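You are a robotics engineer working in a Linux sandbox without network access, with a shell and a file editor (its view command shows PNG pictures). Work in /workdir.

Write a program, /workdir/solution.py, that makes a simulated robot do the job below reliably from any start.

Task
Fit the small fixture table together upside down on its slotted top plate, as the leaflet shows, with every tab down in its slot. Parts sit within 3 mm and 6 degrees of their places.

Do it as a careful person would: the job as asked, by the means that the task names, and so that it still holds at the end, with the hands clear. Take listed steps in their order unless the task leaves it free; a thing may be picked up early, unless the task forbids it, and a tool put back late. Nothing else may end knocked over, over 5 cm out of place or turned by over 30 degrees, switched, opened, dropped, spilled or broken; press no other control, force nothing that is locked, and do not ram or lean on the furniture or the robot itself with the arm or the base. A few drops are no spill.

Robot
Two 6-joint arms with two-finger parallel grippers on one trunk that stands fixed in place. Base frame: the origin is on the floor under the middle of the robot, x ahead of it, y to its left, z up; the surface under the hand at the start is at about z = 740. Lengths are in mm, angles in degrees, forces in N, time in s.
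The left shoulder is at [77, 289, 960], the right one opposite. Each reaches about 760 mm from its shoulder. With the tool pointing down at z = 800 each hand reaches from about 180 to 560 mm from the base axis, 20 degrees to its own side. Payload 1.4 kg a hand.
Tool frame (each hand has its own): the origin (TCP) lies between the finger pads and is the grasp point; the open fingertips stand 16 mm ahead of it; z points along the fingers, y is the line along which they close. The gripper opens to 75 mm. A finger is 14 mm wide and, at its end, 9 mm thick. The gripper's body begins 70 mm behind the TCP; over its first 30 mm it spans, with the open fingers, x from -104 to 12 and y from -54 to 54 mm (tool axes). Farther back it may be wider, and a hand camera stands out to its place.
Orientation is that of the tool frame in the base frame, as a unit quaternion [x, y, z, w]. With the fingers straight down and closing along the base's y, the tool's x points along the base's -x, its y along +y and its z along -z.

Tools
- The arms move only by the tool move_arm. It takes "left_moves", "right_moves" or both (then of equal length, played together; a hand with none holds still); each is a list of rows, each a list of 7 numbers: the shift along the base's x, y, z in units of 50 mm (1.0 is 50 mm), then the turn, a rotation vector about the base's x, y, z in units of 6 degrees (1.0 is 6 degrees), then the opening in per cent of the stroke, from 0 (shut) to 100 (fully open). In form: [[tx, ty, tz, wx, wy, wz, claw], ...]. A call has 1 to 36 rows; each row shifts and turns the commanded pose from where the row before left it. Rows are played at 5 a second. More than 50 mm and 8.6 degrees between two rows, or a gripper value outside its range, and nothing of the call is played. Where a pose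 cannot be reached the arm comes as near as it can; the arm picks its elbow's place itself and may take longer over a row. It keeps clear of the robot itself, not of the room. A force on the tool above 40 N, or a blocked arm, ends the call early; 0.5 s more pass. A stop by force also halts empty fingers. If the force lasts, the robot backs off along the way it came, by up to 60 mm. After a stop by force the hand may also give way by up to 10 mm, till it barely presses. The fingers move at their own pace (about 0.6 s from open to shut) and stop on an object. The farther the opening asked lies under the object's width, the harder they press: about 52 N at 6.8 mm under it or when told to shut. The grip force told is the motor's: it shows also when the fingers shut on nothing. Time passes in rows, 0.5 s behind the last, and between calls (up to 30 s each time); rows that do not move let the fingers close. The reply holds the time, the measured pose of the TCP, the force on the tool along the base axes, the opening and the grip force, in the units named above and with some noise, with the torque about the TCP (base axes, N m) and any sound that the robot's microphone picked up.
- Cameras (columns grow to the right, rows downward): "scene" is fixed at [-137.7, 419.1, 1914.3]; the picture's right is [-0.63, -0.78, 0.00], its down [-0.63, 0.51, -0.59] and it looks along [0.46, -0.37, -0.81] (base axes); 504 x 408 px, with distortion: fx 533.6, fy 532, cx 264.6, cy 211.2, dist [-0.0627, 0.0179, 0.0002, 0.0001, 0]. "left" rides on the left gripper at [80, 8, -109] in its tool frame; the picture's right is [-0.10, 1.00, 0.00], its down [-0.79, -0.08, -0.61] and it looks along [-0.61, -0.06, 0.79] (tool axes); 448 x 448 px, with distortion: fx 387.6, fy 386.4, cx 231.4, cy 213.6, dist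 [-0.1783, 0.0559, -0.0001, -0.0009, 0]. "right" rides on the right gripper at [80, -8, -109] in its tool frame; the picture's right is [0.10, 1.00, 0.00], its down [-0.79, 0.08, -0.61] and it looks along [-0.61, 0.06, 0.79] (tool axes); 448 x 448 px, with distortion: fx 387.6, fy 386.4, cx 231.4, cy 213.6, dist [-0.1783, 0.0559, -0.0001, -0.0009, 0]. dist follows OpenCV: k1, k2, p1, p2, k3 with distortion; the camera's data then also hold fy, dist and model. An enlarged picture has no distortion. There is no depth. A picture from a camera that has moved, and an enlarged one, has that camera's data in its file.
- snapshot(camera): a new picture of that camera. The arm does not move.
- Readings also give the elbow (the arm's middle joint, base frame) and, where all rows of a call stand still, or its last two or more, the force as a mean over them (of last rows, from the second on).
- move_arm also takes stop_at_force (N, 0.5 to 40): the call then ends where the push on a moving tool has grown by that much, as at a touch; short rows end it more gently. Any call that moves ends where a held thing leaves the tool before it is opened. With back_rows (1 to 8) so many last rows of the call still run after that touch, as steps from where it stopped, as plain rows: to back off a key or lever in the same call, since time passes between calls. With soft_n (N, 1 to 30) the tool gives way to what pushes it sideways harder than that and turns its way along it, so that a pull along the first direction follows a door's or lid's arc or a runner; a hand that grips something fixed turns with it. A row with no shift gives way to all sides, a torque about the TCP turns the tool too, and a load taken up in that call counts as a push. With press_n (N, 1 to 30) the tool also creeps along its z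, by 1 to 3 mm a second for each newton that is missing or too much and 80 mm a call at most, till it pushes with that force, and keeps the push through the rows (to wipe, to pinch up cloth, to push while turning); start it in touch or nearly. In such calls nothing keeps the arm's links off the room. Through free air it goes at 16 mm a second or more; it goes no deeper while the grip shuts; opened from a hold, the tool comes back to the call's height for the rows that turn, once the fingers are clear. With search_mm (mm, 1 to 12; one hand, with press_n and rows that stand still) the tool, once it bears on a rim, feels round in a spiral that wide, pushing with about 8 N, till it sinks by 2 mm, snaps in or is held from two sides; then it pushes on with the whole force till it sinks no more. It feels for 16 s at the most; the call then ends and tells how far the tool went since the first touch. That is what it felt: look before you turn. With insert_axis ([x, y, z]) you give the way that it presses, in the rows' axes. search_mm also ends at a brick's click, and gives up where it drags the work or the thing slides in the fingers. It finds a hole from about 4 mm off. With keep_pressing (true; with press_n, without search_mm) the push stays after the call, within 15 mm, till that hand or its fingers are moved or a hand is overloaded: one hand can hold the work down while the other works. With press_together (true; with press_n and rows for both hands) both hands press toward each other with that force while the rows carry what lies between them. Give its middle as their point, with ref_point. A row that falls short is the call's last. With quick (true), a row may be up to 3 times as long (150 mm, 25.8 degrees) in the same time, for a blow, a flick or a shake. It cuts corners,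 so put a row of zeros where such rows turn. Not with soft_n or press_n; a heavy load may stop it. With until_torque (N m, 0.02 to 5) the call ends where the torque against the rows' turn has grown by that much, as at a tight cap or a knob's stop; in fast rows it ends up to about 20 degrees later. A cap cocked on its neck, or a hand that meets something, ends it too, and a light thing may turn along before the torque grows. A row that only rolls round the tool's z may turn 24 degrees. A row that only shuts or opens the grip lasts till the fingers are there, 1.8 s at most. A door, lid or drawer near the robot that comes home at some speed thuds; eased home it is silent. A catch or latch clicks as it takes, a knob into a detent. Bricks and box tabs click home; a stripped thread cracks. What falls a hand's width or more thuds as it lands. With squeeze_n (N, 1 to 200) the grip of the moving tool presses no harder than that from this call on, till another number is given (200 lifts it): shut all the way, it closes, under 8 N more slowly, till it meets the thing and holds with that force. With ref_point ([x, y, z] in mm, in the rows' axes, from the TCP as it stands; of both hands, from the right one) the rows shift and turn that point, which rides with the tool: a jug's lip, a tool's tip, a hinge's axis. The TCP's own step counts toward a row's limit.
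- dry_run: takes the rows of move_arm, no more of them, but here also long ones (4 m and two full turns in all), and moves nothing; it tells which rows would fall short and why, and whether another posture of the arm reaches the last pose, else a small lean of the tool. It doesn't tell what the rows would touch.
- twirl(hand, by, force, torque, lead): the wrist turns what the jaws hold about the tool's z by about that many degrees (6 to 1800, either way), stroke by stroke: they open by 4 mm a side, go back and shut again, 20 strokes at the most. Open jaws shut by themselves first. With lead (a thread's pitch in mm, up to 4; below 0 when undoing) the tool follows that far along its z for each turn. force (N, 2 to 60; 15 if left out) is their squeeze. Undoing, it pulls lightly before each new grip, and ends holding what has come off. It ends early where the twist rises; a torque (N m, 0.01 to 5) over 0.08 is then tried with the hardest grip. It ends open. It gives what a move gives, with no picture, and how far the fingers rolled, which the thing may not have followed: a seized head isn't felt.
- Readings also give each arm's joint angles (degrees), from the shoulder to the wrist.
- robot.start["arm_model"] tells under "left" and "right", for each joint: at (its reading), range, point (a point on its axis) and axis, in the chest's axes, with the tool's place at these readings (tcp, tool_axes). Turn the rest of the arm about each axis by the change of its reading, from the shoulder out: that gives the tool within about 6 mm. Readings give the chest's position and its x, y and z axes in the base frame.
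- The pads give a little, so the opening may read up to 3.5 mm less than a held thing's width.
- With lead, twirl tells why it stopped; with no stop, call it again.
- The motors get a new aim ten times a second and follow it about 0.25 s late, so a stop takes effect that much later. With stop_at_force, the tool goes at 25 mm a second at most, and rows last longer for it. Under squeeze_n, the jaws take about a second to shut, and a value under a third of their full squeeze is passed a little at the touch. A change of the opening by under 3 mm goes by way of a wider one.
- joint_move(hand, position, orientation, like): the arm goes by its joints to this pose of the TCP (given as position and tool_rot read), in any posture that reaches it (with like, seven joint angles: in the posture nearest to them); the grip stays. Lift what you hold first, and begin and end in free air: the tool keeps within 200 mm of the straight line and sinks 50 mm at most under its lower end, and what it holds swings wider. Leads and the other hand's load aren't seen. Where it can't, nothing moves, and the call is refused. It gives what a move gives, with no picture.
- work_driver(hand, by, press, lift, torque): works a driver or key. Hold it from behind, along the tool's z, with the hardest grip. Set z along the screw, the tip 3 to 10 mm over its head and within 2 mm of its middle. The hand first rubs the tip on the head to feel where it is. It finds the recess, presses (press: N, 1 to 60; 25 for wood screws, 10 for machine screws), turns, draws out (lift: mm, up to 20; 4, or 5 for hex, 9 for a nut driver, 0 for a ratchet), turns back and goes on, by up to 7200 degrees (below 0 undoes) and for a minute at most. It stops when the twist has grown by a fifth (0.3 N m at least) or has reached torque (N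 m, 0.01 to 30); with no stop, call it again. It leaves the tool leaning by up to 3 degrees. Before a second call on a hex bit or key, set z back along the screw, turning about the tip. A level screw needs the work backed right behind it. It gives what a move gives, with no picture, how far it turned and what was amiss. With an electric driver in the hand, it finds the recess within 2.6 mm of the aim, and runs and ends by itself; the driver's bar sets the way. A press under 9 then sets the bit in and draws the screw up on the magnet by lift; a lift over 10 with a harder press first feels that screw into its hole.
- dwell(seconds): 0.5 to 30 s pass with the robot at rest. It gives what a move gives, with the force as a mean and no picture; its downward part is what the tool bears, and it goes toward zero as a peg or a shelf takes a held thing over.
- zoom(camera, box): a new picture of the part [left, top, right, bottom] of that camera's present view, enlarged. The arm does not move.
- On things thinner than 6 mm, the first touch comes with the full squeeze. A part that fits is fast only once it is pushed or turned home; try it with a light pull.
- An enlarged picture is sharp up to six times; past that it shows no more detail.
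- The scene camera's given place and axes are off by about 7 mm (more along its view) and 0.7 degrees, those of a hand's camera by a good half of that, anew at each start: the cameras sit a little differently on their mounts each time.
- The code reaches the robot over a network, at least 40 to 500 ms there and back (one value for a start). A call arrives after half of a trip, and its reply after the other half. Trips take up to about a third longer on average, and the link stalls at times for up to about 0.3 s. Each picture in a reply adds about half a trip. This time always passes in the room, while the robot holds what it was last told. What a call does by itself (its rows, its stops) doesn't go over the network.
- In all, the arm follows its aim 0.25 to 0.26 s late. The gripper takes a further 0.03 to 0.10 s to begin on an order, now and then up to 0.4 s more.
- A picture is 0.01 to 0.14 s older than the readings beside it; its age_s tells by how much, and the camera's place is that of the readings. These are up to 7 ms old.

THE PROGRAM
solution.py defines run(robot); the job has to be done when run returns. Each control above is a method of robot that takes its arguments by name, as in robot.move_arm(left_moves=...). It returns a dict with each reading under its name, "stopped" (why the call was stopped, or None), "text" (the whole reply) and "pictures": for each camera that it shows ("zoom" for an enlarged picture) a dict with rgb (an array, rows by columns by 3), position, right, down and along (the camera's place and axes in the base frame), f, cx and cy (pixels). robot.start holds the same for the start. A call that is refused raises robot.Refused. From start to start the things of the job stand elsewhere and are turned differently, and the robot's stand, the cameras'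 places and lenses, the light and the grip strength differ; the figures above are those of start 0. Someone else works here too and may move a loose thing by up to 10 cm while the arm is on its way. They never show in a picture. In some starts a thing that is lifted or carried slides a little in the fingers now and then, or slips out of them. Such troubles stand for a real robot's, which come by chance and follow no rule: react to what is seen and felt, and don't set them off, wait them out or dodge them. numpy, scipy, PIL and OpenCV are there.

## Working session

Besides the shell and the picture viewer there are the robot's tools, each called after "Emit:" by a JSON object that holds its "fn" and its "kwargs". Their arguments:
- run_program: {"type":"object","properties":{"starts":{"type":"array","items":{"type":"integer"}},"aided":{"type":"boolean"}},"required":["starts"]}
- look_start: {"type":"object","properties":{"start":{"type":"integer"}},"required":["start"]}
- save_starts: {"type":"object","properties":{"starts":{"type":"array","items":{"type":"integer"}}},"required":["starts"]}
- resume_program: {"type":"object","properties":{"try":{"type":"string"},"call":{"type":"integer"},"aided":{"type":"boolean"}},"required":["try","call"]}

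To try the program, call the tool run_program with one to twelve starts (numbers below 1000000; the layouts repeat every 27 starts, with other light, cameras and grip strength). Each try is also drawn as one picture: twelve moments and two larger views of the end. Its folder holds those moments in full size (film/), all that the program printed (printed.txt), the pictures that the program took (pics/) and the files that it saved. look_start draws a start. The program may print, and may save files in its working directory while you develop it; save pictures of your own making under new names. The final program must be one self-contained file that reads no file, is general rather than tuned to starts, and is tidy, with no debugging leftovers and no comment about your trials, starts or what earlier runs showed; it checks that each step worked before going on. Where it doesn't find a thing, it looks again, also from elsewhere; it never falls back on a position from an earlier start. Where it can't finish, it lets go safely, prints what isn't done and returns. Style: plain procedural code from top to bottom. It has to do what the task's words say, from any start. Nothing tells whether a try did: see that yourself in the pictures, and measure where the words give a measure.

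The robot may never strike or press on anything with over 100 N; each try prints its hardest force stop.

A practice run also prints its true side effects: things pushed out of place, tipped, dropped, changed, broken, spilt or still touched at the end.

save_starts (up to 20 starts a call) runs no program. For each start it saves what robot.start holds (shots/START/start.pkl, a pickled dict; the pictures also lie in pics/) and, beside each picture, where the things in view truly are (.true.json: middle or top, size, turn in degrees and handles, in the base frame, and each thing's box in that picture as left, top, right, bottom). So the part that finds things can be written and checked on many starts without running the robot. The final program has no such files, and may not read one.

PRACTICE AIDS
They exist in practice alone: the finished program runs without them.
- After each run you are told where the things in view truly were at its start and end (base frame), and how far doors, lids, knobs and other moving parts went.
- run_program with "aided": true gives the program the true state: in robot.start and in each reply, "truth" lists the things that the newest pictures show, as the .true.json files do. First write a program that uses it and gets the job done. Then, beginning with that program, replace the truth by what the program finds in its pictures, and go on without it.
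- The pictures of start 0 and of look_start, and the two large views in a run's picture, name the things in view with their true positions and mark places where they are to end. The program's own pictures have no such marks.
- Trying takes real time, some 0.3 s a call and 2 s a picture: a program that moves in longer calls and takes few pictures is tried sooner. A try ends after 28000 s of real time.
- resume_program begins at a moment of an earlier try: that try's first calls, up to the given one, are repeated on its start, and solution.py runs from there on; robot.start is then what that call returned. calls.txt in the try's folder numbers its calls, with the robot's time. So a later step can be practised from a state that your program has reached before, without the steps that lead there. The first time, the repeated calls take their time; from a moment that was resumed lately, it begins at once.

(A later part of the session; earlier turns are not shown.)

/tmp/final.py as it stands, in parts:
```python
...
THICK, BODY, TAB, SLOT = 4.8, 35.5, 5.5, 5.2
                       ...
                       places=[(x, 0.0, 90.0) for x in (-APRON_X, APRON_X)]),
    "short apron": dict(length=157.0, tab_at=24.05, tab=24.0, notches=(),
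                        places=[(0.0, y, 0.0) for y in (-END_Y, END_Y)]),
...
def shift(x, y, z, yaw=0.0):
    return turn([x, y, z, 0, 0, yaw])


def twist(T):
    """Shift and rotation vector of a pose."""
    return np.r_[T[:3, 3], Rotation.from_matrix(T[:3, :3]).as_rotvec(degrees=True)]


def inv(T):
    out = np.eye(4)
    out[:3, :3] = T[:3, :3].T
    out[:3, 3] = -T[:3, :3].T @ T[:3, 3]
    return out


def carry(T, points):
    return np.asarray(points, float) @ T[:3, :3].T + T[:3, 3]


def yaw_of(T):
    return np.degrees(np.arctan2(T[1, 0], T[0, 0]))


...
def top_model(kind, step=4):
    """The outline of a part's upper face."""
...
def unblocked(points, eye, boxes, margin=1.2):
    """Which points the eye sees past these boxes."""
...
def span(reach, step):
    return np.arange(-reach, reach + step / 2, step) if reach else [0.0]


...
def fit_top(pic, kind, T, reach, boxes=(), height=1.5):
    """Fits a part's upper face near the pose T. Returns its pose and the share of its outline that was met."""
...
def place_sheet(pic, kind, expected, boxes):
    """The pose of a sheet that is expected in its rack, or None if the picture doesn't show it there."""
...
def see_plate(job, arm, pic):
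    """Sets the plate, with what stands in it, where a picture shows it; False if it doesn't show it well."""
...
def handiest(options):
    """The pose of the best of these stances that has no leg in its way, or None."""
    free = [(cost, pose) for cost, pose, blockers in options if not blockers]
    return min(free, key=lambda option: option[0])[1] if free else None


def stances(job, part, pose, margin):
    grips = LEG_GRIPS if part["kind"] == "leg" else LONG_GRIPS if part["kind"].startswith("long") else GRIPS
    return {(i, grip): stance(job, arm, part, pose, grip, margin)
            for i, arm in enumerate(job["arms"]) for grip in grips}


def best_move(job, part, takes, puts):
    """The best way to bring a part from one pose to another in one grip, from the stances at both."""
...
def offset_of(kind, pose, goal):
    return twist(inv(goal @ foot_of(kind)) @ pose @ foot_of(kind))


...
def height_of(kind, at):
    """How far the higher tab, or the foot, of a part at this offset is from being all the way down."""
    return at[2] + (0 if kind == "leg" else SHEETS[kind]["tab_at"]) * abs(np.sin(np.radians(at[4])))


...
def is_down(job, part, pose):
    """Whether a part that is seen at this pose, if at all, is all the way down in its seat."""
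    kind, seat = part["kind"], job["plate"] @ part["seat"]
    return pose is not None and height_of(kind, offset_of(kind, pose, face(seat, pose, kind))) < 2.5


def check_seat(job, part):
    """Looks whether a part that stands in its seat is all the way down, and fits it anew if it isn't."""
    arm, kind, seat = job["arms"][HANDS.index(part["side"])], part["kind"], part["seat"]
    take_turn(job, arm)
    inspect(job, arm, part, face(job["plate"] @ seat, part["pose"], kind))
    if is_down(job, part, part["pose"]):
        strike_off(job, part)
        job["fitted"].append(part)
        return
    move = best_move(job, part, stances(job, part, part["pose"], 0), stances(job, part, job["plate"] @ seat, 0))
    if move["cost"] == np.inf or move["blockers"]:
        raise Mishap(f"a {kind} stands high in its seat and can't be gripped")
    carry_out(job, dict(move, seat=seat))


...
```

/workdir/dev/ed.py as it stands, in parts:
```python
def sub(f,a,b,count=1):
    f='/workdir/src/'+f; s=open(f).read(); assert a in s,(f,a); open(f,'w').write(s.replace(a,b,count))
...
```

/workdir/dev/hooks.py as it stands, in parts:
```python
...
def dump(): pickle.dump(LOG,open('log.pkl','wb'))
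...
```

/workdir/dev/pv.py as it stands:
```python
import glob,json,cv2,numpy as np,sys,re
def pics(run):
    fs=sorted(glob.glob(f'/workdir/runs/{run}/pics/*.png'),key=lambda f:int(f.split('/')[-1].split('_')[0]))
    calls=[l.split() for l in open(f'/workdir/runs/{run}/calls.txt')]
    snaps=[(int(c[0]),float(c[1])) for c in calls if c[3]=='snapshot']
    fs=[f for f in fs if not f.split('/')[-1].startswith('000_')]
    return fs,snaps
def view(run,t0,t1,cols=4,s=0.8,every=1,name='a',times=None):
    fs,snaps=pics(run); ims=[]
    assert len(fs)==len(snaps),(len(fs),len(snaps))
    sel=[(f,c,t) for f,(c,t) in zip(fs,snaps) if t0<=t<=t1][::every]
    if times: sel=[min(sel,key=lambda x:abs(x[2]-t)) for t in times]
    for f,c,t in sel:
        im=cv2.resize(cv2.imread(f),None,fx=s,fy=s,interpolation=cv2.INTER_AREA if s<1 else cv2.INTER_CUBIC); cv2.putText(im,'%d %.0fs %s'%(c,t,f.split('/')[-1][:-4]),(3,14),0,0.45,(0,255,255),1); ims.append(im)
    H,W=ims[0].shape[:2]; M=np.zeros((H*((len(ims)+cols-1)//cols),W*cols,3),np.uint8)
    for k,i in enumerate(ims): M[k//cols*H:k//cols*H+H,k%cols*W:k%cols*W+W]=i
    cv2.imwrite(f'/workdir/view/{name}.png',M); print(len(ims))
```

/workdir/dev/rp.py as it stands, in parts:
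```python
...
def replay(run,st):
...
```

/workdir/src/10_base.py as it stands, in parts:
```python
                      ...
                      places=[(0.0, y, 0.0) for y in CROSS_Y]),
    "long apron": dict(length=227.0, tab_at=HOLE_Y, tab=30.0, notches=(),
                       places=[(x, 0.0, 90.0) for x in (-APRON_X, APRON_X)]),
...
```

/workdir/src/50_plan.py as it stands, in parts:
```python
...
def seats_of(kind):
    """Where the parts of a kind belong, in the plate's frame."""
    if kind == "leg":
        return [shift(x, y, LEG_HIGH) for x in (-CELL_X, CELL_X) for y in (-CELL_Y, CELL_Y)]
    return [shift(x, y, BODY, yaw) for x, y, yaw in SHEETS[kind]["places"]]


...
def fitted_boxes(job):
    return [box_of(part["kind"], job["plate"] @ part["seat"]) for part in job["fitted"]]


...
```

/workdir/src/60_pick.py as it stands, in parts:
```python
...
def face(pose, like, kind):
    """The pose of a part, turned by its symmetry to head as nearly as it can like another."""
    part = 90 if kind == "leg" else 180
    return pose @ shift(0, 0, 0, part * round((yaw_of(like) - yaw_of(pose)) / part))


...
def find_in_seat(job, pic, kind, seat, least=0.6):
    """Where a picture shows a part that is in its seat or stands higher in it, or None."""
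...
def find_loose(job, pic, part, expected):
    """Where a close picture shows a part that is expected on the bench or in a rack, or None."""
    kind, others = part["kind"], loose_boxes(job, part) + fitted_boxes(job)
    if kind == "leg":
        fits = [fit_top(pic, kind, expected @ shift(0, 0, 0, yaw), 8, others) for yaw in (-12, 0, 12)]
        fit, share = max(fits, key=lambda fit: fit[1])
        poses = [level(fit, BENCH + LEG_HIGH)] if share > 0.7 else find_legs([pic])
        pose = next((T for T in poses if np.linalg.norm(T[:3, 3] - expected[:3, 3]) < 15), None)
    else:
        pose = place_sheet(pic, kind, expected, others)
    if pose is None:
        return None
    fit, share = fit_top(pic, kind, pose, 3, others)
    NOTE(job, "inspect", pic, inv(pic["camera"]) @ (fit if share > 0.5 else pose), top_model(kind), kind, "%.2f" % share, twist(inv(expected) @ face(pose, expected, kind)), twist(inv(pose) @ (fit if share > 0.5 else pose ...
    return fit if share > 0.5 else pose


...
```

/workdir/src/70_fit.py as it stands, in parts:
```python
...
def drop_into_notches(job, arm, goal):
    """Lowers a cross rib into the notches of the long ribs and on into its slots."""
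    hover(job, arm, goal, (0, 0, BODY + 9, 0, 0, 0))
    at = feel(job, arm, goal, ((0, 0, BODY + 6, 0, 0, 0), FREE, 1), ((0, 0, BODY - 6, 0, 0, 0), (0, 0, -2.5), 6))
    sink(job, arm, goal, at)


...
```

```bash
cd /workdir; sed -n 530,548p solution.py; sed -n 615,714p solution.py; sed -n 1085,1200p solution.py; cat dev/rp.py; cat dev/final.py | head -40; ls src
```

```text
    tops = (score > least) & (score == cv2.dilate(score, np.ones(apart, np.uint8)))
    return sorted(zip(*np.nonzero(tops)), key=lambda at: -score[at])


def fit_top(pic, kind, T, reach, boxes=(), height=1.5):
    """Fits a part's upper face near the pose T. Returns its pose and the share of its outline that was met."""
    model = top_model(kind)
    model = model[unblocked(carry(T, model[:, :3]), pic["camera"][:3, 3], boxes)]
    prior = inv(pic["camera"]) @ T
    if in_sight(pic, project(pic, carry(prior, model[:, :3]))).sum() < 0.5 * len(top_model(kind)):
        return None, 0.0
    if kind == "leg":
        spans, spread = [span(reach, 1), span(reach, 1), [0], [0], [0], span(6, 3)], [5, 5, height, 0.3, 0.3, 10]
    else:
        spans, spread = [[0], span(reach, 0.5), [0], [0], [0], span(1.5, 0.5)], [3, 5, height, 0.2, 0.3, 3]
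    seen, share, _, _ = refine(pic, search(pic, prior, model, spans), model, prior, spread, (2, 2, 2))
    return pic["camera"] @ seen, share


        for row, column in peaks(score, 0.13, (7, 61)):
            spot = cv2.invertAffineTransform(A) @ [column, row, 1]
            guesses.append((score[row, column], shift(*(low + step * spot), RACK_TOP, yaw)))
    return guesses


def strip_profile(pic, T, boxes):
    """The bright strip near the pose T: its pose, and its brightness along it (NaN where it can't be told)."""
    across, along = np.mgrid[-20:21, -240:241]
    points = carry(T, np.dstack([along, across, 0 * along]))
    pixels = project(pic, carry(inv(pic["camera"]), points))
    seen = in_sight(pic, pixels[20]) & (np.linalg.norm(points[20] - pic["camera"][:3, 3], axis=1) < 700)
    seen &= unblocked(points[20], pic["camera"][:3, 3], boxes, 5)
    core = seen & (np.abs(along[0]) < 60)
    if core.sum() < 50:
        return None, None
    patch = sample(pic["colours"][2], pixels)
    strips, columns = np.clip(ridge(patch, 1), -0.05, 0.4), np.arange(481)
    lines = list(itertools.product(span(6, 0.5), span(0.05, 0.005)))
    rows = np.array([20 + offset + slope * along[0] for offset, slope in lines])
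    scores = map_coordinates(strips, [rows, columns + 0 * rows], order=1)
    best = (np.maximum(scores, 0) * seen * np.exp(-(along[0] / 120) ** 2)).sum(1).argmax()
    red, blue = (map_coordinates(image, [rows[best], columns], order=1)
                 for image in (sample(pic["colours"][0], pixels), patch))
    if np.median(scores[best][core]) < 0.16 or np.median((blue / red)[core]) < 0.815:  # wood is not grey
        return None, np.where(seen, 0.0, np.nan)
    middle, left, right = (np.mean([map_coordinates(patch, [rows[best] + side + d, columns], order=1, mode="nearest")
                                    for d in (-1, 0, 1)], 0) for side in (0, -6, 6))
    top = np.percentile(middle[core], 60)
    seen &= np.minimum(left, right) < 0.9 * top
    offset, slope = lines[best]
    return T @ shift(0, offset, 0, np.degrees(slope)), np.where(seen, np.minimum(middle / top, 1.08), np.nan)


def sheet_scores(profile):
    """How well each kind of sheet, with its middle at each place, explains a strip's brightness."""
    scores, bright = [], np.nan_to_num(np.clip(profile - 0.85, -0.2, 0.05))
    for sheet in SHEETS.values():
        half = sheet["length"] / 2
        score = np.convolve(bright, np.ones(int(sheet["length"])), "same") / 25
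        for s in (-1, 1):
            inside, outside = (np.mean([np.roll(profile, -int(s * (half + side * d))) for d in (1.5, 2.5, 3.5, 4.5)], 0)
                               for side in (-1, 1))
            score += np.nan_to_num(np.minimum(inside - outside, 0.2))
        for x in sheet["notches"]:
            notch, beside = (np.mean([np.roll(profile, -int(round(x + d))) for d in ds], 0)
                             for ds in ((-2, -1, 0, 1, 2), (-10, -8, 8, 10)))
            score += np.nan_to_num(np.minimum(beside - notch, 0.15) - 0.03)
        scores.append(score)
    return cv2.blur(np.array(scores), (3, 1))


def find_sheets(pics, boxes):
    """The sheets that stand in their racks in these pictures: for each, its score and pose as each kind."""
    sheets, tried = [], []
    for _, T in sorted([guess for pic in pics for guess in sheet_guesses(pic)], key=lambda guess: -guess[0]):
        if any((np.abs(carry(inv(other), T[:3, 3])[:2]) < [reach, 22]).all() for other, reach in tried):
            continue
        views = [(np.linalg.norm(pic["camera"][:3, 3] - T[:3, 3]), *strip_profile(pic, T, boxes))
                 for pic in nearest_views(pics, T[:3, 3], 4)]
        views = [view for view in views if view[2] is not None]
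        good = [view for view in views if view[1] is not None]
        tried.append((T, 40))
        if good and 2 * len(good) >= len(views) + (len(views) == 2):
            scores = sum(sheet_scores(profile) / distance ** 3 for distance, _, profile in good)
            scores = scores[:, 150:331] / sum(1 / view[0] ** 3 for view in good)
            if scores.max() > 0.2:
                sheets.append({kind: (row.max(), good[0][1] @ shift(row.argmax() - 90, 0, 0))
                               for kind, row in zip(SHEETS, scores)})
                kind = list(SHEETS)[scores.max(1).argmax()]
                tried.append((sheets[-1][kind][1], SHEETS[kind]["length"] / 2 + 40))
    return sheets


def sort_sheets(sheets, kinds, known, missed):
    """Gives these kinds to the sheets that suit them best. Returns each such sheet, its kind, and that kind's lead.

    A sheet is more likely of a kind that is known to stand there, and less likely where one was missed."""
    scores = np.zeros((len(sheets), len(SHEETS)))
    for (i, sheet), (j, kind) in itertools.product(enumerate(sheets), enumerate(SHEETS)):
        score, T = sheet[kind]
        gone = any(gap([place], [box_of(kind, T)]) < 8 for _, place in missed)
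        stood = any(part["kind"] == kind and np.linalg.norm(part["pose"][:3, 3] - T[:3, 3]) < 15 for part in known)
        scores[i, j] = score + 0.3 * stood - 0.15 * gone
    columns = [list(SHEETS).index(kind) for kind in kinds]
    return [(sheets[i], kinds[j], scores[i, columns[j]] - np.delete(scores[i], columns[j]).max())
            for i, j in zip(*linear_sum_assignment(-scores[:, columns])) if scores[i, columns[j]] > 0.2]


def place_sheet(pic, kind, expected, boxes):
    """The pose of a sheet that is expected in its rack, or None if the picture doesn't show it there."""
    T, profile = strip_profile(pic, expected, boxes)
    if T is None:
        return None
    scores = dict(zip(SHEETS, sheet_scores(profile)[:, 222:259]))
    if scores[kind].max() < max(0.2, np.max(list(scores.values())) - 0.15):
        return None
    return T @ shift(scores[kind].argmax() - 18, 0, 0)


    bare = cv2.erode(bare.astype(np.uint8), disc, borderValue=0) > 0
    return cells[::3, ::3][bare[::3, ::3]].astype(float)


def off_plate(job, T):
    return (np.abs(carry(inv(job["plate"]), T[:3, 3])[:2]) > np.array(PLATE[:2]) / 2 + 12).any()


def may_be_loose(job, score, T, seated):
    """Whether a sheet seen at T can be a loose one: it stands off the plate, or plainly on a free part of it."""
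    if off_plate(job, T):
        return True
    return bool(job["missed"]) and score > 0.38 and gap(carry(T, part_points("cross rib")), seated) > 15


def lacking(job):
    """The kinds of which fewer parts are known than the table needs."""
    return [kind for kind in KINDS
            if sum(part["kind"] == kind for part in job["fitted"] + job["loose"]) < len(seats_of(kind))]


def look_closer(job, sheet, kind, boxes):
    """Scores a sheet anew from close by, where it can be seen so; the differences between the kinds count threefold."""
    pose = sheet[kind][1]
    arm = nearer_arm(job, pose[:3, 3])
    view = view_of(arm, kind, face(pose, shift(0, 0, 0, bearing(arm, pose[:3, 3])), kind), (0,))
    if view is not None:
        take_turn(job, arm)
        travel(job, arm, view, WIDE_OPEN)
        pic = look(job, arm)
        T, profile = strip_profile(pic, pose, boxes)
        if T is not None:
            scores = sheet_scores(profile)[:, 150:331]
            for other, row in zip(SHEETS, scores):
                sheet[other] = (3 * row.max() - 2 * scores.max(), T @ shift(row.argmax() - 90, 0, 0))


def tell_sheets(job, sheets, boxes):
    """The kinds and poses of the loose ones among these sheets; those in doubt are looked at from close by."""
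    kinds, looked = [kind for kind in SHEETS for _ in free_seats(job, kind)], set()
    while True:
        found = sort_sheets(sheets, kinds, job["loose"], job["missed"])
        doubtful = [(sheet, kind) for sheet, kind, lead in found if lead < 0.055 and id(sheet) not in looked]
        if not doubtful:
            return [(kind, sheet[kind][1]) for sheet, kind, lead in found if lead > -0.15]
        look_closer(job, *doubtful[0], boxes)
        looked.add(id(doubtful[0][0]))


def take_stock(job, pics):
    """Lists the loose parts that these pictures show, the grooves of the racks and the bare places."""
    legs = [T for T in find_legs(pics) if off_plate(job, T)]
    legs.sort(key=lambda T: sum(np.linalg.norm(T[:3, 3] - place) < 20 for _, place in job["missed"]))
    seated = [box_of(part["kind"], job["plate"] @ part["seat"]) for part in job["fitted"] + job["loose"]
              if part["seat"] is not None]
    boxes = [box_of("leg", T) for T in legs] + seated
    sheets = [sheet for sheet in find_sheets(pics, boxes) if may_be_loose(job, *sheet["cross rib"], seated)]
    found = [("leg", T) for T in legs[:len(free_seats(job, "leg"))]] + tell_sheets(job, sheets, boxes)
    job["missed"] += [(part["kind"], part["pose"][:3, 3]) for part in job["loose"] if part["seat"] is None
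                      and all(np.linalg.norm(part["pose"][:3, 3] - T[:3, 3]) > 20 for _, T in found)]
    job["loose"] = [part for part in job["loose"] if part["seat"] is not None]
    job["loose"] += [dict(kind=kind, pose=T, seat=None, onward=False) for kind, T in found]
    job["grooves"] = job["grooves"] or [T for kind, T in found if kind != "leg"]
    job["bare"] = bare_spots(job, pics)


def survey(job):
    """Finds the plate and the loose parts, and on the first time the arms' errors."""
    pics = []
    job["surveys"] += 1
    for second in (False, True):
        for arm in sorted(job["arms"], key=lambda arm: arm["parked"]):
            views = fan_views(job, arm, second)
            pics += views
            if len(arm["sights"]) < 5:
                for pic in views:
                    sight_plate(job, arm, pic)
                if job["plate"] is not None:
                    calibrate(job)
                    study_plate(job, arm)
        if all(len(arm["sights"]) >= 5 for arm in job["arms"]):
            for pic in pics:
                arm = job["arms"][HANDS.index(pic["side"])]
                pic["camera"] = true_pose(arm, pic["joints"]) @ true_mount(arm)
            take_stock(job, pics)
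            if second or not lacking(job):
                return
    raise Mishap("the plate was not found")


def see_plate(job, arm, pic):
    """Sets the plate, with what stands in it, where a picture shows it; False if it doesn't show it well."""
    eye, plate = pic["camera"][:3, 3], level(job["plate"], BENCH + PLATE[2])
    boxes = [box_of(part["kind"], plate @ part["seat"]) for part in job["fitted"]] + loose_boxes(job)
    if arm["held"]:
        boxes.append(box_of(arm["held"]["kind"], pic["camera"] @ arm["held"]["seen"]))
    model = moved(plate, PLATE_MODEL)
    rows = [model[unblocked(model[:, :3], eye, boxes, 2.5)]]
    for i, part in enumerate(job["fitted"]):
        if part["kind"] != "leg":
            top = moved(plate @ part["seat"], top_model(part["kind"], 6))
            steep = eye[2] - top[:, 2] > 0.14 * np.linalg.norm(eye - top[:, :3], axis=1)
            rows.append(top[steep & unblocked(top[:, :3], eye, boxes[:i] + boxes[i + 1:], -0.3)
                            & unblocked(top[:, :3] + [0, 0, 3], eye, boxes, 2)])
    pivot = shift(*(pic["camera"] @ inv(true_mount(arm)))[:2, 3], BENCH + 25)
    model, prior = moved(inv(pivot), np.vstack(rows)), inv(pic["camera"]) @ pivot
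    model = model[in_sight(pic, project(pic, carry(prior, model[:, :3])), -60)]
    for reach, turned, least in ((5, 0, 45), (20, 6, 70)):
        if len(model) < least:
            break
        spans = [span(reach, 1 + reach // 20)] * 2 + [span(2, 2), [0], [0], span(turned, 1.5)]
        seen, share, count, doubt = refine(pic, search(pic, prior, model[::2], spans), model, prior,
                                           [reach, reach, 1.3, 0.25, 0.25, 0.5 + turned])
        if share > 0.6 and count > least and doubt[:3].max() < 1.1:
            job["plate"] = pic["camera"] @ seen @ inv(pivot) @ plate
            return True
exec(open('/workdir/dev/ld.py').read()); exec(open('/workdir/dev/pv.py').read())
def replay(run,st):
    class R: start=start_of(st)
    job=new_job(R); fs,sn=pics(run); P={c:f for f,(c,t) in zip(fs,sn)}
    def get(c,opening):
        f=P[c]; p=json.load(open(f[:-3]+'json')); p['rgb']=cv2.imread(f)[:,:,::-1].copy(); side=f[:-4].split('_')[-1]
        arm=job['arms'][HANDS.index(side)]; prepare(p,arm,opening); p['side']=side; p['joints']=inverse(arm,camera_pose(p)@inv(arm['mount'])); p['camera']=true_pose(arm,p['joints'])@true_mount(arm); return arm,p
    cs=sorted(P)[:28]; allp=[]; cache=f'/tmp/{run}.pkl'
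    if os.path.exists(cache):
        job.update(pickle.load(open(cache,'rb'))); return job,get
    for b in (0,14):
        for c in cs[b:b+8]:
            arm,p=get(c,0); sight_plate(job,arm,p); allp.append(c)
        calibrate(job); ps=[]
        for c in cs[b+8:b+14]:
            arm,p=get(c,75); ps.append(p); sight_plate(job,arm,p); calibrate(job)
        arm['tips']=find_fingertips(arm,ps); calibrate(job)
    take_stock(job,[get(c,0)[1] for c in allp])
    pickle.dump({k:v for k,v in job.items() if k not in('robot','reply')},open(cache,'wb'))
    return job,get
def look_closer(*a): pass
import glob,re,ast,sys
s=''.join(open(f).read() for f in sorted(glob.glob('/workdir/src/[1-8]*.py')))
s=''.join(l for l in s.splitlines(True) if 'NOTE(' not in l)
s=s.replace('def work(job):\n','def run(robot):\n    job = new_job(robot)\n')
s=s.replace('''        seen, share, count, _ = refine(pic, search(pic, prior, model, spans), model, prior, spread, (3, 2, 2))''','XX')
s=s.replace('''    seen, share, count, _ = refine(pic, search(pic, prior, model, spans), model, prior, spread, (3, 2, 2))''','''    seen, share, _, _ = refine(pic, search(pic, prior, model, spans), model, prior, spread, (3, 2, 2))''')
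t=ast.parse(s); import builtins
top={n.name for n in t.body if isinstance(n,(ast.FunctionDef,ast.ClassDef))}|{x.id for n in t.body if isinstance(n,ast.Assign) for x in ast.walk(n) if isinstance(x,ast.Name) and isinstance(x.ctx,ast.Store)}|{(a.asname or a.name) for n in t.body if isinstance(n,(ast.Import,ast.ImportFrom)) for a in n.names}
loads={x.id for x in ast.walk(t) if isinstance(x,ast.Name) and isinstance(x.ctx,ast.Load)}
print('unused top:',top-loads)
for f in t.body:
    if isinstance(f,ast.FunctionDef):
        st={x.id for x in ast.walk(f) if isinstance(x,ast.Name) and isinstance(x.ctx,ast.Store)}|{x.arg for x in ast.walk(f) if isinstance(x,ast.arg)}|{x.name for x in ast.walk(f) if isinstance(x,(ast.FunctionDef,ast.ExceptHandler)) and x is not f and x.name}
        ld={x.id for x in ast.walk(f) if isinstance(x,ast.Name) and isinstance(x.ctx,ast.Load)}
        if st-ld-{'_'}: print('unused in',f.name,st-ld-{'_'})
        if ld-st-top-set(dir(builtins)): print('UNDEFINED in',f.name,ld-st-top-set(dir(builtins)))
        if st&top: print('shadow in',f.name,st&top)
for i,l in enumerate(s.splitlines()):
    if len(l)>120: print('long',i+1,len(l))
open(sys.argv[1],'w').write(s); print(len(s.splitlines()),'lines')
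10_base.py
20_vision.py
25_find.py
27_lying.py
30_motion.py
40_survey.py
50_plan.py
60_pick.py
70_fit.py
75_fallen.py
80_run.py
```

Emit:
{"fn": "save_starts", "kwargs": {"starts": [291]}}

```text
shots/291: start.pkl, pics/000_scene.true.json, pics/000_right.true.json, pics/000_left.true.json
```

```bash
cd /workdir; cat dev/ld.py; cat > /tmp/t291.py <<'E'
exec(open('/workdir/dev/rp.py').read())
job,get=replay('066_start291',291)
print(np.round(job['plate'][:3,3],1),yaw_of(job['plate']))
job['loose']=[p for p in job['loose'] if p['kind'] not in('long rib','cross rib')]
job['fitted']=[dict(kind=k,seat=s) for k in('long rib','cross rib') for s in seats_of(k)]
seat=max(seats_of('long apron'),key=lambda s:(job['plate']@s)[0,3])
pickle.dump(seat,open('/tmp/seat.pkl','wb'))
for c in (217,219,221,265,267):
    arm,p=get(c,75); ok=see_plate(job,arm,p)
    T=find_in_seat(job,p,'long apron',seat,0.7); S=job['plate']@seat
    print(c,ok,'eye',np.round(carry(inv(S),p['camera'][:3,3])),None if T is None else np.round(twist(inv(S)@T),1), 'plate',np.round(job['plate'][:3,3],1))
    for y in (-15,15):
        for z in (0,):
            f,sh=fit_top(p,'long apron',S@shift(0,y,z),4,fitted_boxes(job))
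            print('   fit',y,None if f is None else np.round(twist(inv(S)@f),1),round(sh,2), (lambda t:None if t is None else np.round(twist(inv(S)@t),1))(place_sheet(p,'long apron',S@shift(0,y,z),fitted_boxes(job))))
E
time python3 /tmp/t291.py
```

```text
import glob,pickle,sys,os,time
os.environ['OMP_NUM_THREADS']='1'
for f in sorted(glob.glob('/workdir/src/[1-8]*.py')): exec(compile(open(f).read(),f,'exec'))
np.set_printoptions(precision=2,suppress=True,linewidth=170)
def start_of(i): return pickle.load(open(f'/workdir/shots/{i}/start.pkl','rb'))
def log_of(n): return pickle.load(open(glob.glob(f'/workdir/runs/{n:03d}_*/log.pkl')[0],'rb'))
def draw(pic,items,s=2,mask=False,text=''):
    im=cv2.resize(pic['rgb'][:,:,::-1],None,fx=s,fy=s,interpolation=cv2.INTER_CUBIC)
    if mask:
        cs,_=cv2.findContours(cv2.resize(pic['hidden'].astype(np.uint8),None,fx=s,fy=s,interpolation=0),cv2.RETR_LIST,cv2.CHAIN_APPROX_NONE); cv2.drawContours(im,cs,-1,(255,0,255),1)
    for px,col in items:
        for u in px:
            if np.isfinite(u).all(): cv2.circle(im,tuple((((u+.5)*s-.5)*8).astype(int).tolist()),8,col,-1,cv2.LINE_AA,3)
    if text: cv2.putText(im,text,(3,14),0,0.45,(0,255,255),1)
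    return im
def sheet(ims,cols,name='a'):
    H=max(i.shape[0] for i in ims); W=max(i.shape[1] for i in ims); M=np.zeros((H*((len(ims)+cols-1)//cols),W*cols,3),np.uint8)
    for k,i in enumerate(ims): M[k//cols*H:k//cols*H+i.shape[0],k%cols*W:k%cols*W+i.shape[1]]=i
    cv2.imwrite(f'/workdir/view/{name}.png',M)
import json
def pic_of(run,name,arm=None,opening=5):
    f=glob.glob(f'/workdir/runs/{run}*/pics/{name}.json')[0]; p=json.load(open(f)); p['rgb']=cv2.imread(f[:-4]+'png')[:,:,::-1].copy()
    if arm:
        prepare(p,arm,opening); p['read']=camera_pose(p)@inv(arm['mount']); p['camera']=to_true(arm,p['read'])@true_mount(arm)
    return p
def run_of(pattern):
    d=glob.glob(f'/workdir/runs/{pattern}')[0]; return pickle.load(open(d+'/state2.pkl' if os.path.exists(d+'/state2.pkl') else d+'/state.pkl','rb')),pickle.load(open(d+'/log.pkl','rb'))
def ready(job,p,recal=True):
    arm=[a for a in job['arms'] if a['side']==p['side']][0]; p=dict(p); prepare(p,arm,p['opening'])
    if recal: p['camera']=model_pose(arm,p['joints'],joint_load(dict(arm,held=p.get('held')),p['joints']),arm['errors'])@true_mount(arm)
    return arm,p
def NOTE(*a): pass
def show(run,ns,cols=4,s=1,name='a'):
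    L=pickle.load(open(glob.glob(f'/workdir/runs/{run}')[0]+'/log.pkl','rb')); col={'plate':(0,255,255),'plate?':(255,0,255)}
    sheet([draw(L[n],[(px,col.get(t,(0,0,255))) for t,px in L[n].get('marks',[])],s,text=str(n)) for n in ns if n<len(L)],cols,name)
[437.1   6.4 746. ] 179.8456622399968
217 True eye [-183.  -79.  185.] [ 0.   0.2 29.3 -0.  -0.5  0. ] plate [437.2   7.2 746. ]
   fit -15 [-0.1 -9.4  0.3  0.   0.  -1. ] 0.32 None
   fit 15 [ 0.6 14.8  0.   0.   0.   0.5] 1.0 [ 0.  14.5  0.  -0.  -0.   0.6]
219 True eye [-185.  -80.  186.] [-0.   0.2 28.7 -0.  -0.8  0. ] plate [437.7   7.4 746.1]
   fit -15 [ 0.  -9.9  0.3  0.   0.  -1.1] 0.3 None
   fit 15 [ 0.6 14.8  0.   0.   0.   0.5] 1.0 [ 0.  14.5  0.  -0.  -0.   0.6]
221 True eye [-187.  -81.  212.] [-0.1  0.3 32.5 -0.  -1.1  0. ] plate [437.4   7.3 746.1]
   fit -15 [ -0.9 -10.7  -0.3  -0.    0.    0.5] 0.21 None
   fit 15 [ 0.6 14.8  0.2  0.   0.   0.5] 1.0 [ 0.  15.   0.  -0.   0.   0.6]
265 True eye [-187.  -78.  190.] [ 0.   0.1 30.5 -0.  -1.1 -0. ] plate [435.7   5.4 745.9]
   fit -15 [ -0.3 -11.3  -0.2  -0.    0.    0.5] 0.2 None
   fit 15 [ 0.7 14.8  0.   0.   0.   0.5] 1.0 [ 0.  14.5  0.  -0.   0.   0.6]
267 True eye [-186.  -79.  210.] [ 0.   0.2 33.1 -0.  -0.6  0. ] plate [435.8   5.1 746.3]
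   fit -15 [ -1.2 -10.1  -0.4  -0.    0.    0.9] 0.23 None
   fit 15 [ 0.7 14.8  0.   0.   0.   0.5] 1.0 [ 0.  15.   0.  -0.   0.   0.6]
real	1m5.443s
user	1m5.474s
sys	0m1.016s
```

```bash
cd /workdir; cat dev/ed.py; grep -n "def find_in_seat" -A16 src/60_pick.py; grep -n "def is_down" -A6 src/80_run.py; grep -n "outside = " -B2 -A2 src/70_fit.py; grep -n "def offset_of" -A3 src/70_fit.py;  grep -n "def height_of" -A4 src/70_fit.py; grep -n "def top_model" -A11 src/20_vision.py
```

```text
def sub(f,a,b,count=1):
    f='/workdir/src/'+f; s=open(f).read(); assert a in s,(f,a); open(f,'w').write(s.replace(a,b,count))
def cut(f,start,end,new):
    f='/workdir/src/'+f; s=open(f).read(); i=s.index(start); j=s.index(end,i+1) if end else len(s); open(f,'w').write(s[:i]+new+s[j:])
29:def find_in_seat(job, pic, kind, seat, least=0.6):
30-    """Where a picture shows a part that is in its seat or stands higher in it, or None."""
31-    T, model = job["plate"] @ seat, top_model(kind)
32-    model = model[unblocked(carry(T @ shift(0, 0, 2), model[:, :3]), pic["camera"][:3, 3], fitted_boxes(job))]
33-    spread = [0.6, 0.6, 6, 0.3, 0.3, 0.3] if kind == "leg" else [0.3, 0.3, 6, 0.2, 4, 0.1]
34-    for heights, pitches in (([0], [0]), (span(6, 1) + 6, span(4, 1)), (span(12, 1) + 24, span(2, 1))):
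35-        prior = inv(pic["camera"]) @ T @ shift(0, 0, np.mean(heights))
36-        spans = [[0], [0], heights - np.mean(heights), [0], [0] if kind == "leg" else pitches, [0]]
37-        prior = search(pic, prior, model, spans)
38-        seen, share, count, _ = refine(pic, prior, model, prior, spread, (2, 2, 2))
39-        NOTE(job, "seat", pic, seen, model, "%.2f %d" % (share, count), twist(inv(T) @ pic["camera"] @ seen))
40-        if share > least and count > 15:
41-            return pic["camera"] @ seen
42-    return None
43-
44-
45-def find_loose(job, pic, part, expected):
26:def is_down(job, part, pose):
27-    """Whether a part that is seen at this pose, if at all, is all the way down in its seat."""
28-    kind, seat = part["kind"], job["plate"] @ part["seat"]
29-    return pose is not None and height_of(kind, offset_of(kind, pose, face(seat, pose, kind))) < 2.5
30-
31-
32-def check_seat(job, part):
205-    """Brings the held part into a seat of the plate; goal is that seat as the hand is to face it."""
206-    kind = arm["held"]["kind"]
207:    outside = 6 * np.sign(goal[:2, 1] @ (goal[:2, 3] - job["plate"][:2, 3])) * kind.endswith("apron")
208-    above = (0, outside, BODY + (29 if kind == "leg" else 20), 0, 0, 0)
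209-    sight_seat(job, arm, tool_for(arm, goal, above))
23:def offset_of(kind, pose, goal):
24-    return twist(inv(goal @ foot_of(kind)) @ pose @ foot_of(kind))
25-
26-
60:def height_of(kind, at):
61-    """How far the higher tab, or the foot, of a part at this offset is from being all the way down."""
62-    return at[2] + (0 if kind == "leg" else SHEETS[kind]["tab_at"]) * abs(np.sin(np.radians(at[4])))
63-
64-
100:def top_model(kind, step=4):
101-    """The outline of a part's upper face."""
102-    if kind == "leg":
103-        return np.vstack([rectangle(0, 0, 0, LEG, LEG, step / 2, sense=-1, trim=3.5),
104-                          rectangle(0, 0, 0, LEG - 2 * LEG_WALL, LEG - 2 * LEG_WALL, step / 2, signed=1, trim=2)])
105-    sheet = SHEETS[kind]
106-    cuts = [-sheet["length"] / 2] + [x + s * (SLOT / 2 + 1.0) for x in sheet["notches"] for s in (-1, 1)]
107-    cuts.append(sheet["length"] / 2)
108-    return np.vstack([rectangle((a + b) / 2, 0, 0, b - a, 4.6 if sheet["notches"] else 5.1, step, sense=-1, trim=1.0)
109-                      for a, b in zip(cuts[::2], cuts[1::2])])
110-
111-
```

```bash
cd /workdir; python3 - <<'E'
exec(open('dev/ed.py').read())
sub('60_pick.py','''def find_in_seat(job, pic, kind, seat, least=0.6):
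    """Where a picture shows a part that is in its seat or stands higher in it, or None."""
''','''def outer_side(job, T):
    """The sign of the side of a sheet at the pose T that faces away from the plate's middle."""
    return np.sign(T[:2, 1] @ (T[:2, 3] - job["plate"][:2, 3]))


def find_beside(job, pic, kind, T):
    """Where a picture shows an apron that has missed its seat at T and stands outside it on its tabs, or None."""
    for aside, height in ((16, 0), (25, 0), (7, TAB)):  # on the bench, or on the plate's rim
        pose = place_sheet(pic, kind, T @ shift(0, aside * outer_side(job, T), height), fitted_boxes(job))
        if pose is not None:
            fit, share = fit_top(pic, kind, pose, 3, fitted_boxes(job))
            if share > 0.8:
                return fit
    return None


def find_in_seat(job, pic, kind, seat, least=0.6):
    """Where a picture shows a part that is in its seat, stands higher in it or just beside it, or None."""
''')
sub('60_pick.py','''(span(12, 1) + 24, span(2, 1))):
''','''(span(12, 1) + 24, span(2, 1))):
        if kind.endswith("apron") and heights[0] > TAB:  # in a slanted view, one that stands beside it seems higher
            beside = find_beside(job, pic, kind, T)
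            if beside is not None:
                return beside
''')
sub('70_fit.py','''6 * np.sign(goal[:2, 1] @ (goal[:2, 3] - job["plate"][:2, 3])) * kind''','''6 * outer_side(job, goal) * kind''')
sub('80_run.py','''    kind, seat = part["kind"], job["plate"] @ part["seat"]
    return pose is not None and height_of(kind, offset_of(kind, pose, face(seat, pose, kind))) < 2.5
''','''    if pose is None:
        return False
    at = offset_of(part["kind"], pose, face(job["plate"] @ part["seat"], pose, part["kind"]))
    return height_of(part["kind"], at) < 2.5 and abs(at[1]) < 5
''')
sub('80_run.py','''stands high in its seat and can't be gripped''','''is not down in its seat and can't be gripped''')
E
python3 dev/final.py /tmp/new.py; diff /tmp/new.py solution.py
cat > /tmp/t291.py <<'E'
exec(open('/workdir/dev/rp.py').read())
job,get=replay('066_start291',291)
job['loose']=[p for p in job['loose'] if p['kind'] not in('long rib','cross rib')]
job['loose']=[p for p in job['loose'] if not(p['kind']=='long apron' and p['pose'][1,3]>330)]
job['fitted']=[dict(kind=k,seat=s) for k in('long rib','cross rib') for s in seats_of(k)]
seat=max(seats_of('long apron'),key=lambda s:(job['plate']@s)[0,3])
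fs,sn=pics('066_start291')
for c in (217,219,221,265,267,202,235,241,243,250,252,254,258):
    if c not in dict(sn): continue
    arm,p=get(c,75 if c in(217,219,221,265,267,202) else 0); ok=see_plate(job,arm,p); out=[]
    for kind in('long apron','short apron'):
        for s in seats_of(kind):
            T=find_in_seat(job,p,kind,s,0.7); S=job['plate']@s; B=find_beside(job,p,kind,S)
            out.append((None if T is None else np.round(twist(inv(S)@T)[1:3],1).tolist(), B is not None, is_down(job,dict(kind=kind,seat=s),T)))
    print(c,ok,out)
arm,p=get(217,75); see_plate(job,arm,p)
part=dict(kind='long apron',pose=find_in_seat(job,p,'long apron',seat,0.7),seat=seat,onward=False,side='left'); job['loose'].append(part)
m=best_move(job, part, stances(job, part, part["pose"], 0), stances(job, part, job["plate"] @ seat, 0))
print(m['cost'],m['arm']['side'],m['grip'],len(m['blockers']))
E
time python3 /tmp/t291.py
```

```text
unused top: {'run'}
shadow in turn {'x'}
shadow in shift {'x', 'y'}
shadow in tool_pose {'x', 'y', 'tilt'}
shadow in off_stand {'x', 'y'}
shadow in project {'x', 'y'}
shadow in gripper_mask {'x', 'y'}
shadow in rectangle {'x', 'y'}
shadow in plate_model {'x', 'y'}
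shadow in top_model {'x'}
shadow in refine {'x'}
shadow in lay_flat {'x', 'y'}
shadow in plate_pattern {'x', 'y'}
shadow in leg_guesses {'x', 'y'}
shadow in sheet_scores {'x'}
shadow in fan_pose {'tilt'}
shadow in fan_views {'tilt'}
shadow in calibrate {'x'}
shadow in study_plate {'tilt'}
shadow in seats_of {'x', 'y'}
shadow in grip_pose {'tilt'}
shadow in best_move {'tilt'}
shadow in view_of {'tilt'}
shadow in slide_in {'x', 'y'}
shadow in is_caught {'x', 'y'}
shadow in drop_into_cell {'x', 'y'}
shadow in on_tips {'tilt'}
shadow in pinches {'tilt'}
shadow in best_touch {'x', 'tilt'}
2294 lines
1395,1410d1394
< def outer_side(job, T):
<     """The sign of the side of a sheet at the pose T that faces away from the plate's middle."""
<     return np.sign(T[:2, 1] @ (T[:2, 3] - job["plate"][:2, 3]))
< 
< 
< def find_beside(job, pic, kind, T):
<     """Where a picture shows an apron that has missed its seat at T and stands outside it on its tabs, or None."""
<     for aside, height in ((16, 0), (25, 0), (7, TAB)):  # on the bench, or on the plate's rim
<         pose = place_sheet(pic, kind, T @ shift(0, aside * outer_side(job, T), height), fitted_boxes(job))
<         if pose is not None:
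<             fit, share = fit_top(pic, kind, pose, 3, fitted_boxes(job))
<             if share > 0.8:
<                 return fit
<     return None
< 
< 
1412c1396
<     """Where a picture shows a part that is in its seat, stands higher in it or just beside it, or None."""
---
>     """Where a picture shows a part that is in its seat or stands higher in it, or None."""
1417,1420d1400
<         if kind.endswith("apron") and heights[0] > TAB:  # in a slanted view, one that stands beside it seems higher
<             beside = find_beside(job, pic, kind, T)
<             if beside is not None:
<                 return beside
1759c1739
<     outside = 6 * outer_side(job, goal) * kind.endswith("apron")
---
>     outside = 6 * np.sign(goal[:2, 1] @ (goal[:2, 3] - job["plate"][:2, 3])) * kind.endswith("apron")
2141,2144c2121,2122
<     if pose is None:
<         return False
<     at = offset_of(part["kind"], pose, face(job["plate"] @ part["seat"], pose, part["kind"]))
<     return height_of(part["kind"], at) < 2.5 and abs(at[1]) < 5
---
>     kind, seat = part["kind"], job["plate"] @ part["seat"]
>     return pose is not None and height_of(kind, offset_of(kind, pose, face(seat, pose, kind))) < 2.5
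2158c2136
<         raise Mishap(f"a {kind} is not down in its seat and can't be gripped")
---
>         raise Mishap(f"a {kind} stands high in its seat and can't be gripped")
217 True [([14.8, 0.1], True, np.False_), (None, False, False), (None, False, False), (None, False, False)]
219 True [([14.8, 0.1], True, np.False_), (None, False, False), (None, False, False), (None, False, False)]
221 True [([14.8, 0.2], True, np.False_), (None, False, False), (None, False, False), (None, False, False)]
265 True [([14.8, 0.0], True, np.False_), (None, False, False), (None, False, False), (None, False, False)]
267 True [([14.8, 0.0], True, np.False_), (None, False, False), (None, False, False), (None, False, False)]
235 True [([-0.0, 11.8], False, np.False_), (None, False, False), (None, False, False), (None, False, False)]
241 True [([0.0, 16.4], True, np.False_), (None, False, False), (None, False, False), (None, False, False)]
243 True [([14.4, 0.4], True, np.False_), (None, False, False), (None, False, False), (None, False, False)]
250 True [([-0.0, 12.5], True, np.False_), (None, False, False), (None, False, False), (None, False, False)]
252 True [(None, False, False), (None, False, False), (None, False, False), (None, False, False)]
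254 True [([0.0, 12.2], True, np.False_), (None, False, False), (None, False, False), (None, False, False)]
258 True [([-0.0, 17.5], True, np.False_), (None, False, False), (None, False, False), (None, False, False)]
18.813167013832526 left (35, 52.45) 0
real	0m8.516s
user	0m8.361s
sys	0m0.136s
```

```bash
cd /workdir; python3 - <<'E'
exec(open('dev/ed.py').read())
sub('60_pick.py','''        if kind.endswith("apron") and heights[0] > TAB:  # in a slanted view, one that stands beside it seems higher
            beside = find_beside(job, pic, kind, T)
            if beside is not None:
                return beside
''','')
sub('60_pick.py','''    T, model = job["plate"] @ seat, top_model(kind)
    model = model[unblocked(carry(T @ shift(0, 0, 2)''','''    T, model, pose = job["plate"] @ seat, top_model(kind), None
    model = model[unblocked(carry(T @ shift(0, 0, 2)''')
sub('60_pick.py','''        if share > least and count > 15:
            return pic["camera"] @ seen
    return None
''','''        if share > least and count > 15:
            pose = pic["camera"] @ seen
            break
    if kind.endswith("apron") and (pose is None or pose[2, 3] > T[2, 3] + 2 * TAB):
        beside = find_beside(job, pic, kind, T)  # in a slanted view, one that stands beside its seat seems to hover
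        return pose if beside is None else beside
    return pose
''')
E
python3 dev/final.py /tmp/new.py | grep -v shadow; python3 /tmp/t291.py; grep -n "def outer_side" -A40 /tmp/new.py; cp /tmp/new.py solution.py; cp solution.py old/final_067.py; rm -rf old/src_067; cp -r src old/src_067; python3 -c "import solution; print('imports')"; grep -c -E "NOTE|pickle|truth" solution.py; rm -rf __pycache__
```

```text
unused top: {'run'}
2294 lines
217 True [([14.8, 0.1], True, np.False_), (None, False, False), (None, False, False), (None, False, False)]
219 True [([14.8, 0.1], True, np.False_), (None, False, False), (None, False, False), (None, False, False)]
221 True [([14.8, 0.2], True, np.False_), (None, False, False), (None, False, False), (None, False, False)]
265 True [([14.8, 0.0], True, np.False_), (None, False, False), (None, False, False), (None, False, False)]
267 True [([14.8, 0.0], True, np.False_), (None, False, False), (None, False, False), (None, False, False)]
235 True [([-0.0, 11.8], False, np.False_), (None, False, False), (None, False, False), (None, False, False)]
241 True [([14.3, 0.4], True, np.False_), (None, False, False), (None, False, False), (None, False, False)]
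243 True [([14.4, 0.4], True, np.False_), (None, False, False), (None, False, False), (None, False, False)]
250 True [([14.6, 0.1], True, np.False_), (None, False, False), (None, False, False), (None, False, False)]
252 True [(None, False, False), (None, False, False), (None, False, False), (None, False, False)]
254 True [([15.0, 0.1], True, np.False_), (None, False, False), (None, False, False), (None, False, False)]
258 True [([14.8, 0.1], True, np.False_), (None, False, False), (None, False, False), (None, False, False)]
18.813167013832526 left (35, 52.45) 0
1395:def outer_side(job, T):
1396-    """The sign of the side of a sheet at the pose T that faces away from the plate's middle."""
1397-    return np.sign(T[:2, 1] @ (T[:2, 3] - job["plate"][:2, 3]))
1398-
1399-
1400-def find_beside(job, pic, kind, T):
1401-    """Where a picture shows an apron that has missed its seat at T and stands outside it on its tabs, or None."""
1402-    for aside, height in ((16, 0), (25, 0), (7, TAB)):  # on the bench, or on the plate's rim
1403-        pose = place_sheet(pic, kind, T @ shift(0, aside * outer_side(job, T), height), fitted_boxes(job))
1404-        if pose is not None:
1405-            fit, share = fit_top(pic, kind, pose, 3, fitted_boxes(job))
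1406-            if share > 0.8:
1407-                return fit
1408-    return None
1409-
1410-
1411-def find_in_seat(job, pic, kind, seat, least=0.6):
1412-    """Where a picture shows a part that is in its seat, stands higher in it or just beside it, or None."""
1413-    T, model, pose = job["plate"] @ seat, top_model(kind), None
1414-    model = model[unblocked(carry(T @ shift(0, 0, 2), model[:, :3]), pic["camera"][:3, 3], fitted_boxes(job))]
1415-    spread = [0.6, 0.6, 6, 0.3, 0.3, 0.3] if kind == "leg" else [0.3, 0.3, 6, 0.2, 4, 0.1]
1416-    for heights, pitches in (([0], [0]), (span(6, 1) + 6, span(4, 1)), (span(12, 1) + 24, span(2, 1))):
1417-        prior = inv(pic["camera"]) @ T @ shift(0, 0, np.mean(heights))
1418-        spans = [[0], [0], heights - np.mean(heights), [0], [0] if kind == "leg" else pitches, [0]]
1419-        prior = search(pic, prior, model, spans)
1420-        seen, share, count, _ = refine(pic, prior, model, prior, spread, (2, 2, 2))
1421-        if share > least and count > 15:
1422-            pose = pic["camera"] @ seen
1423-            break
1424-    if kind.endswith("apron") and (pose is None or pose[2, 3] > T[2, 3] + 2 * TAB):
1425-        beside = find_beside(job, pic, kind, T)  # in a slanted view, one that stands beside its seat seems to hover
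1426-        return pose if beside is None else beside
1427-    return pose
1428-
1429-
1430-def find_loose(job, pic, part, expected):
1431-    """Where a close picture shows a part that is expected on the bench or in a rack, or None."""
1432-    kind, others = part["kind"], loose_boxes(job, part) + fitted_boxes(job)
1433-    if kind == "leg":
1434-        fits = [fit_top(pic, kind, expected @ shift(0, 0, 0, yaw), 8, others) for yaw in (-12, 0, 12)]
1435-        fit, share = max(fits, key=lambda fit: fit[1])
imports
0
```

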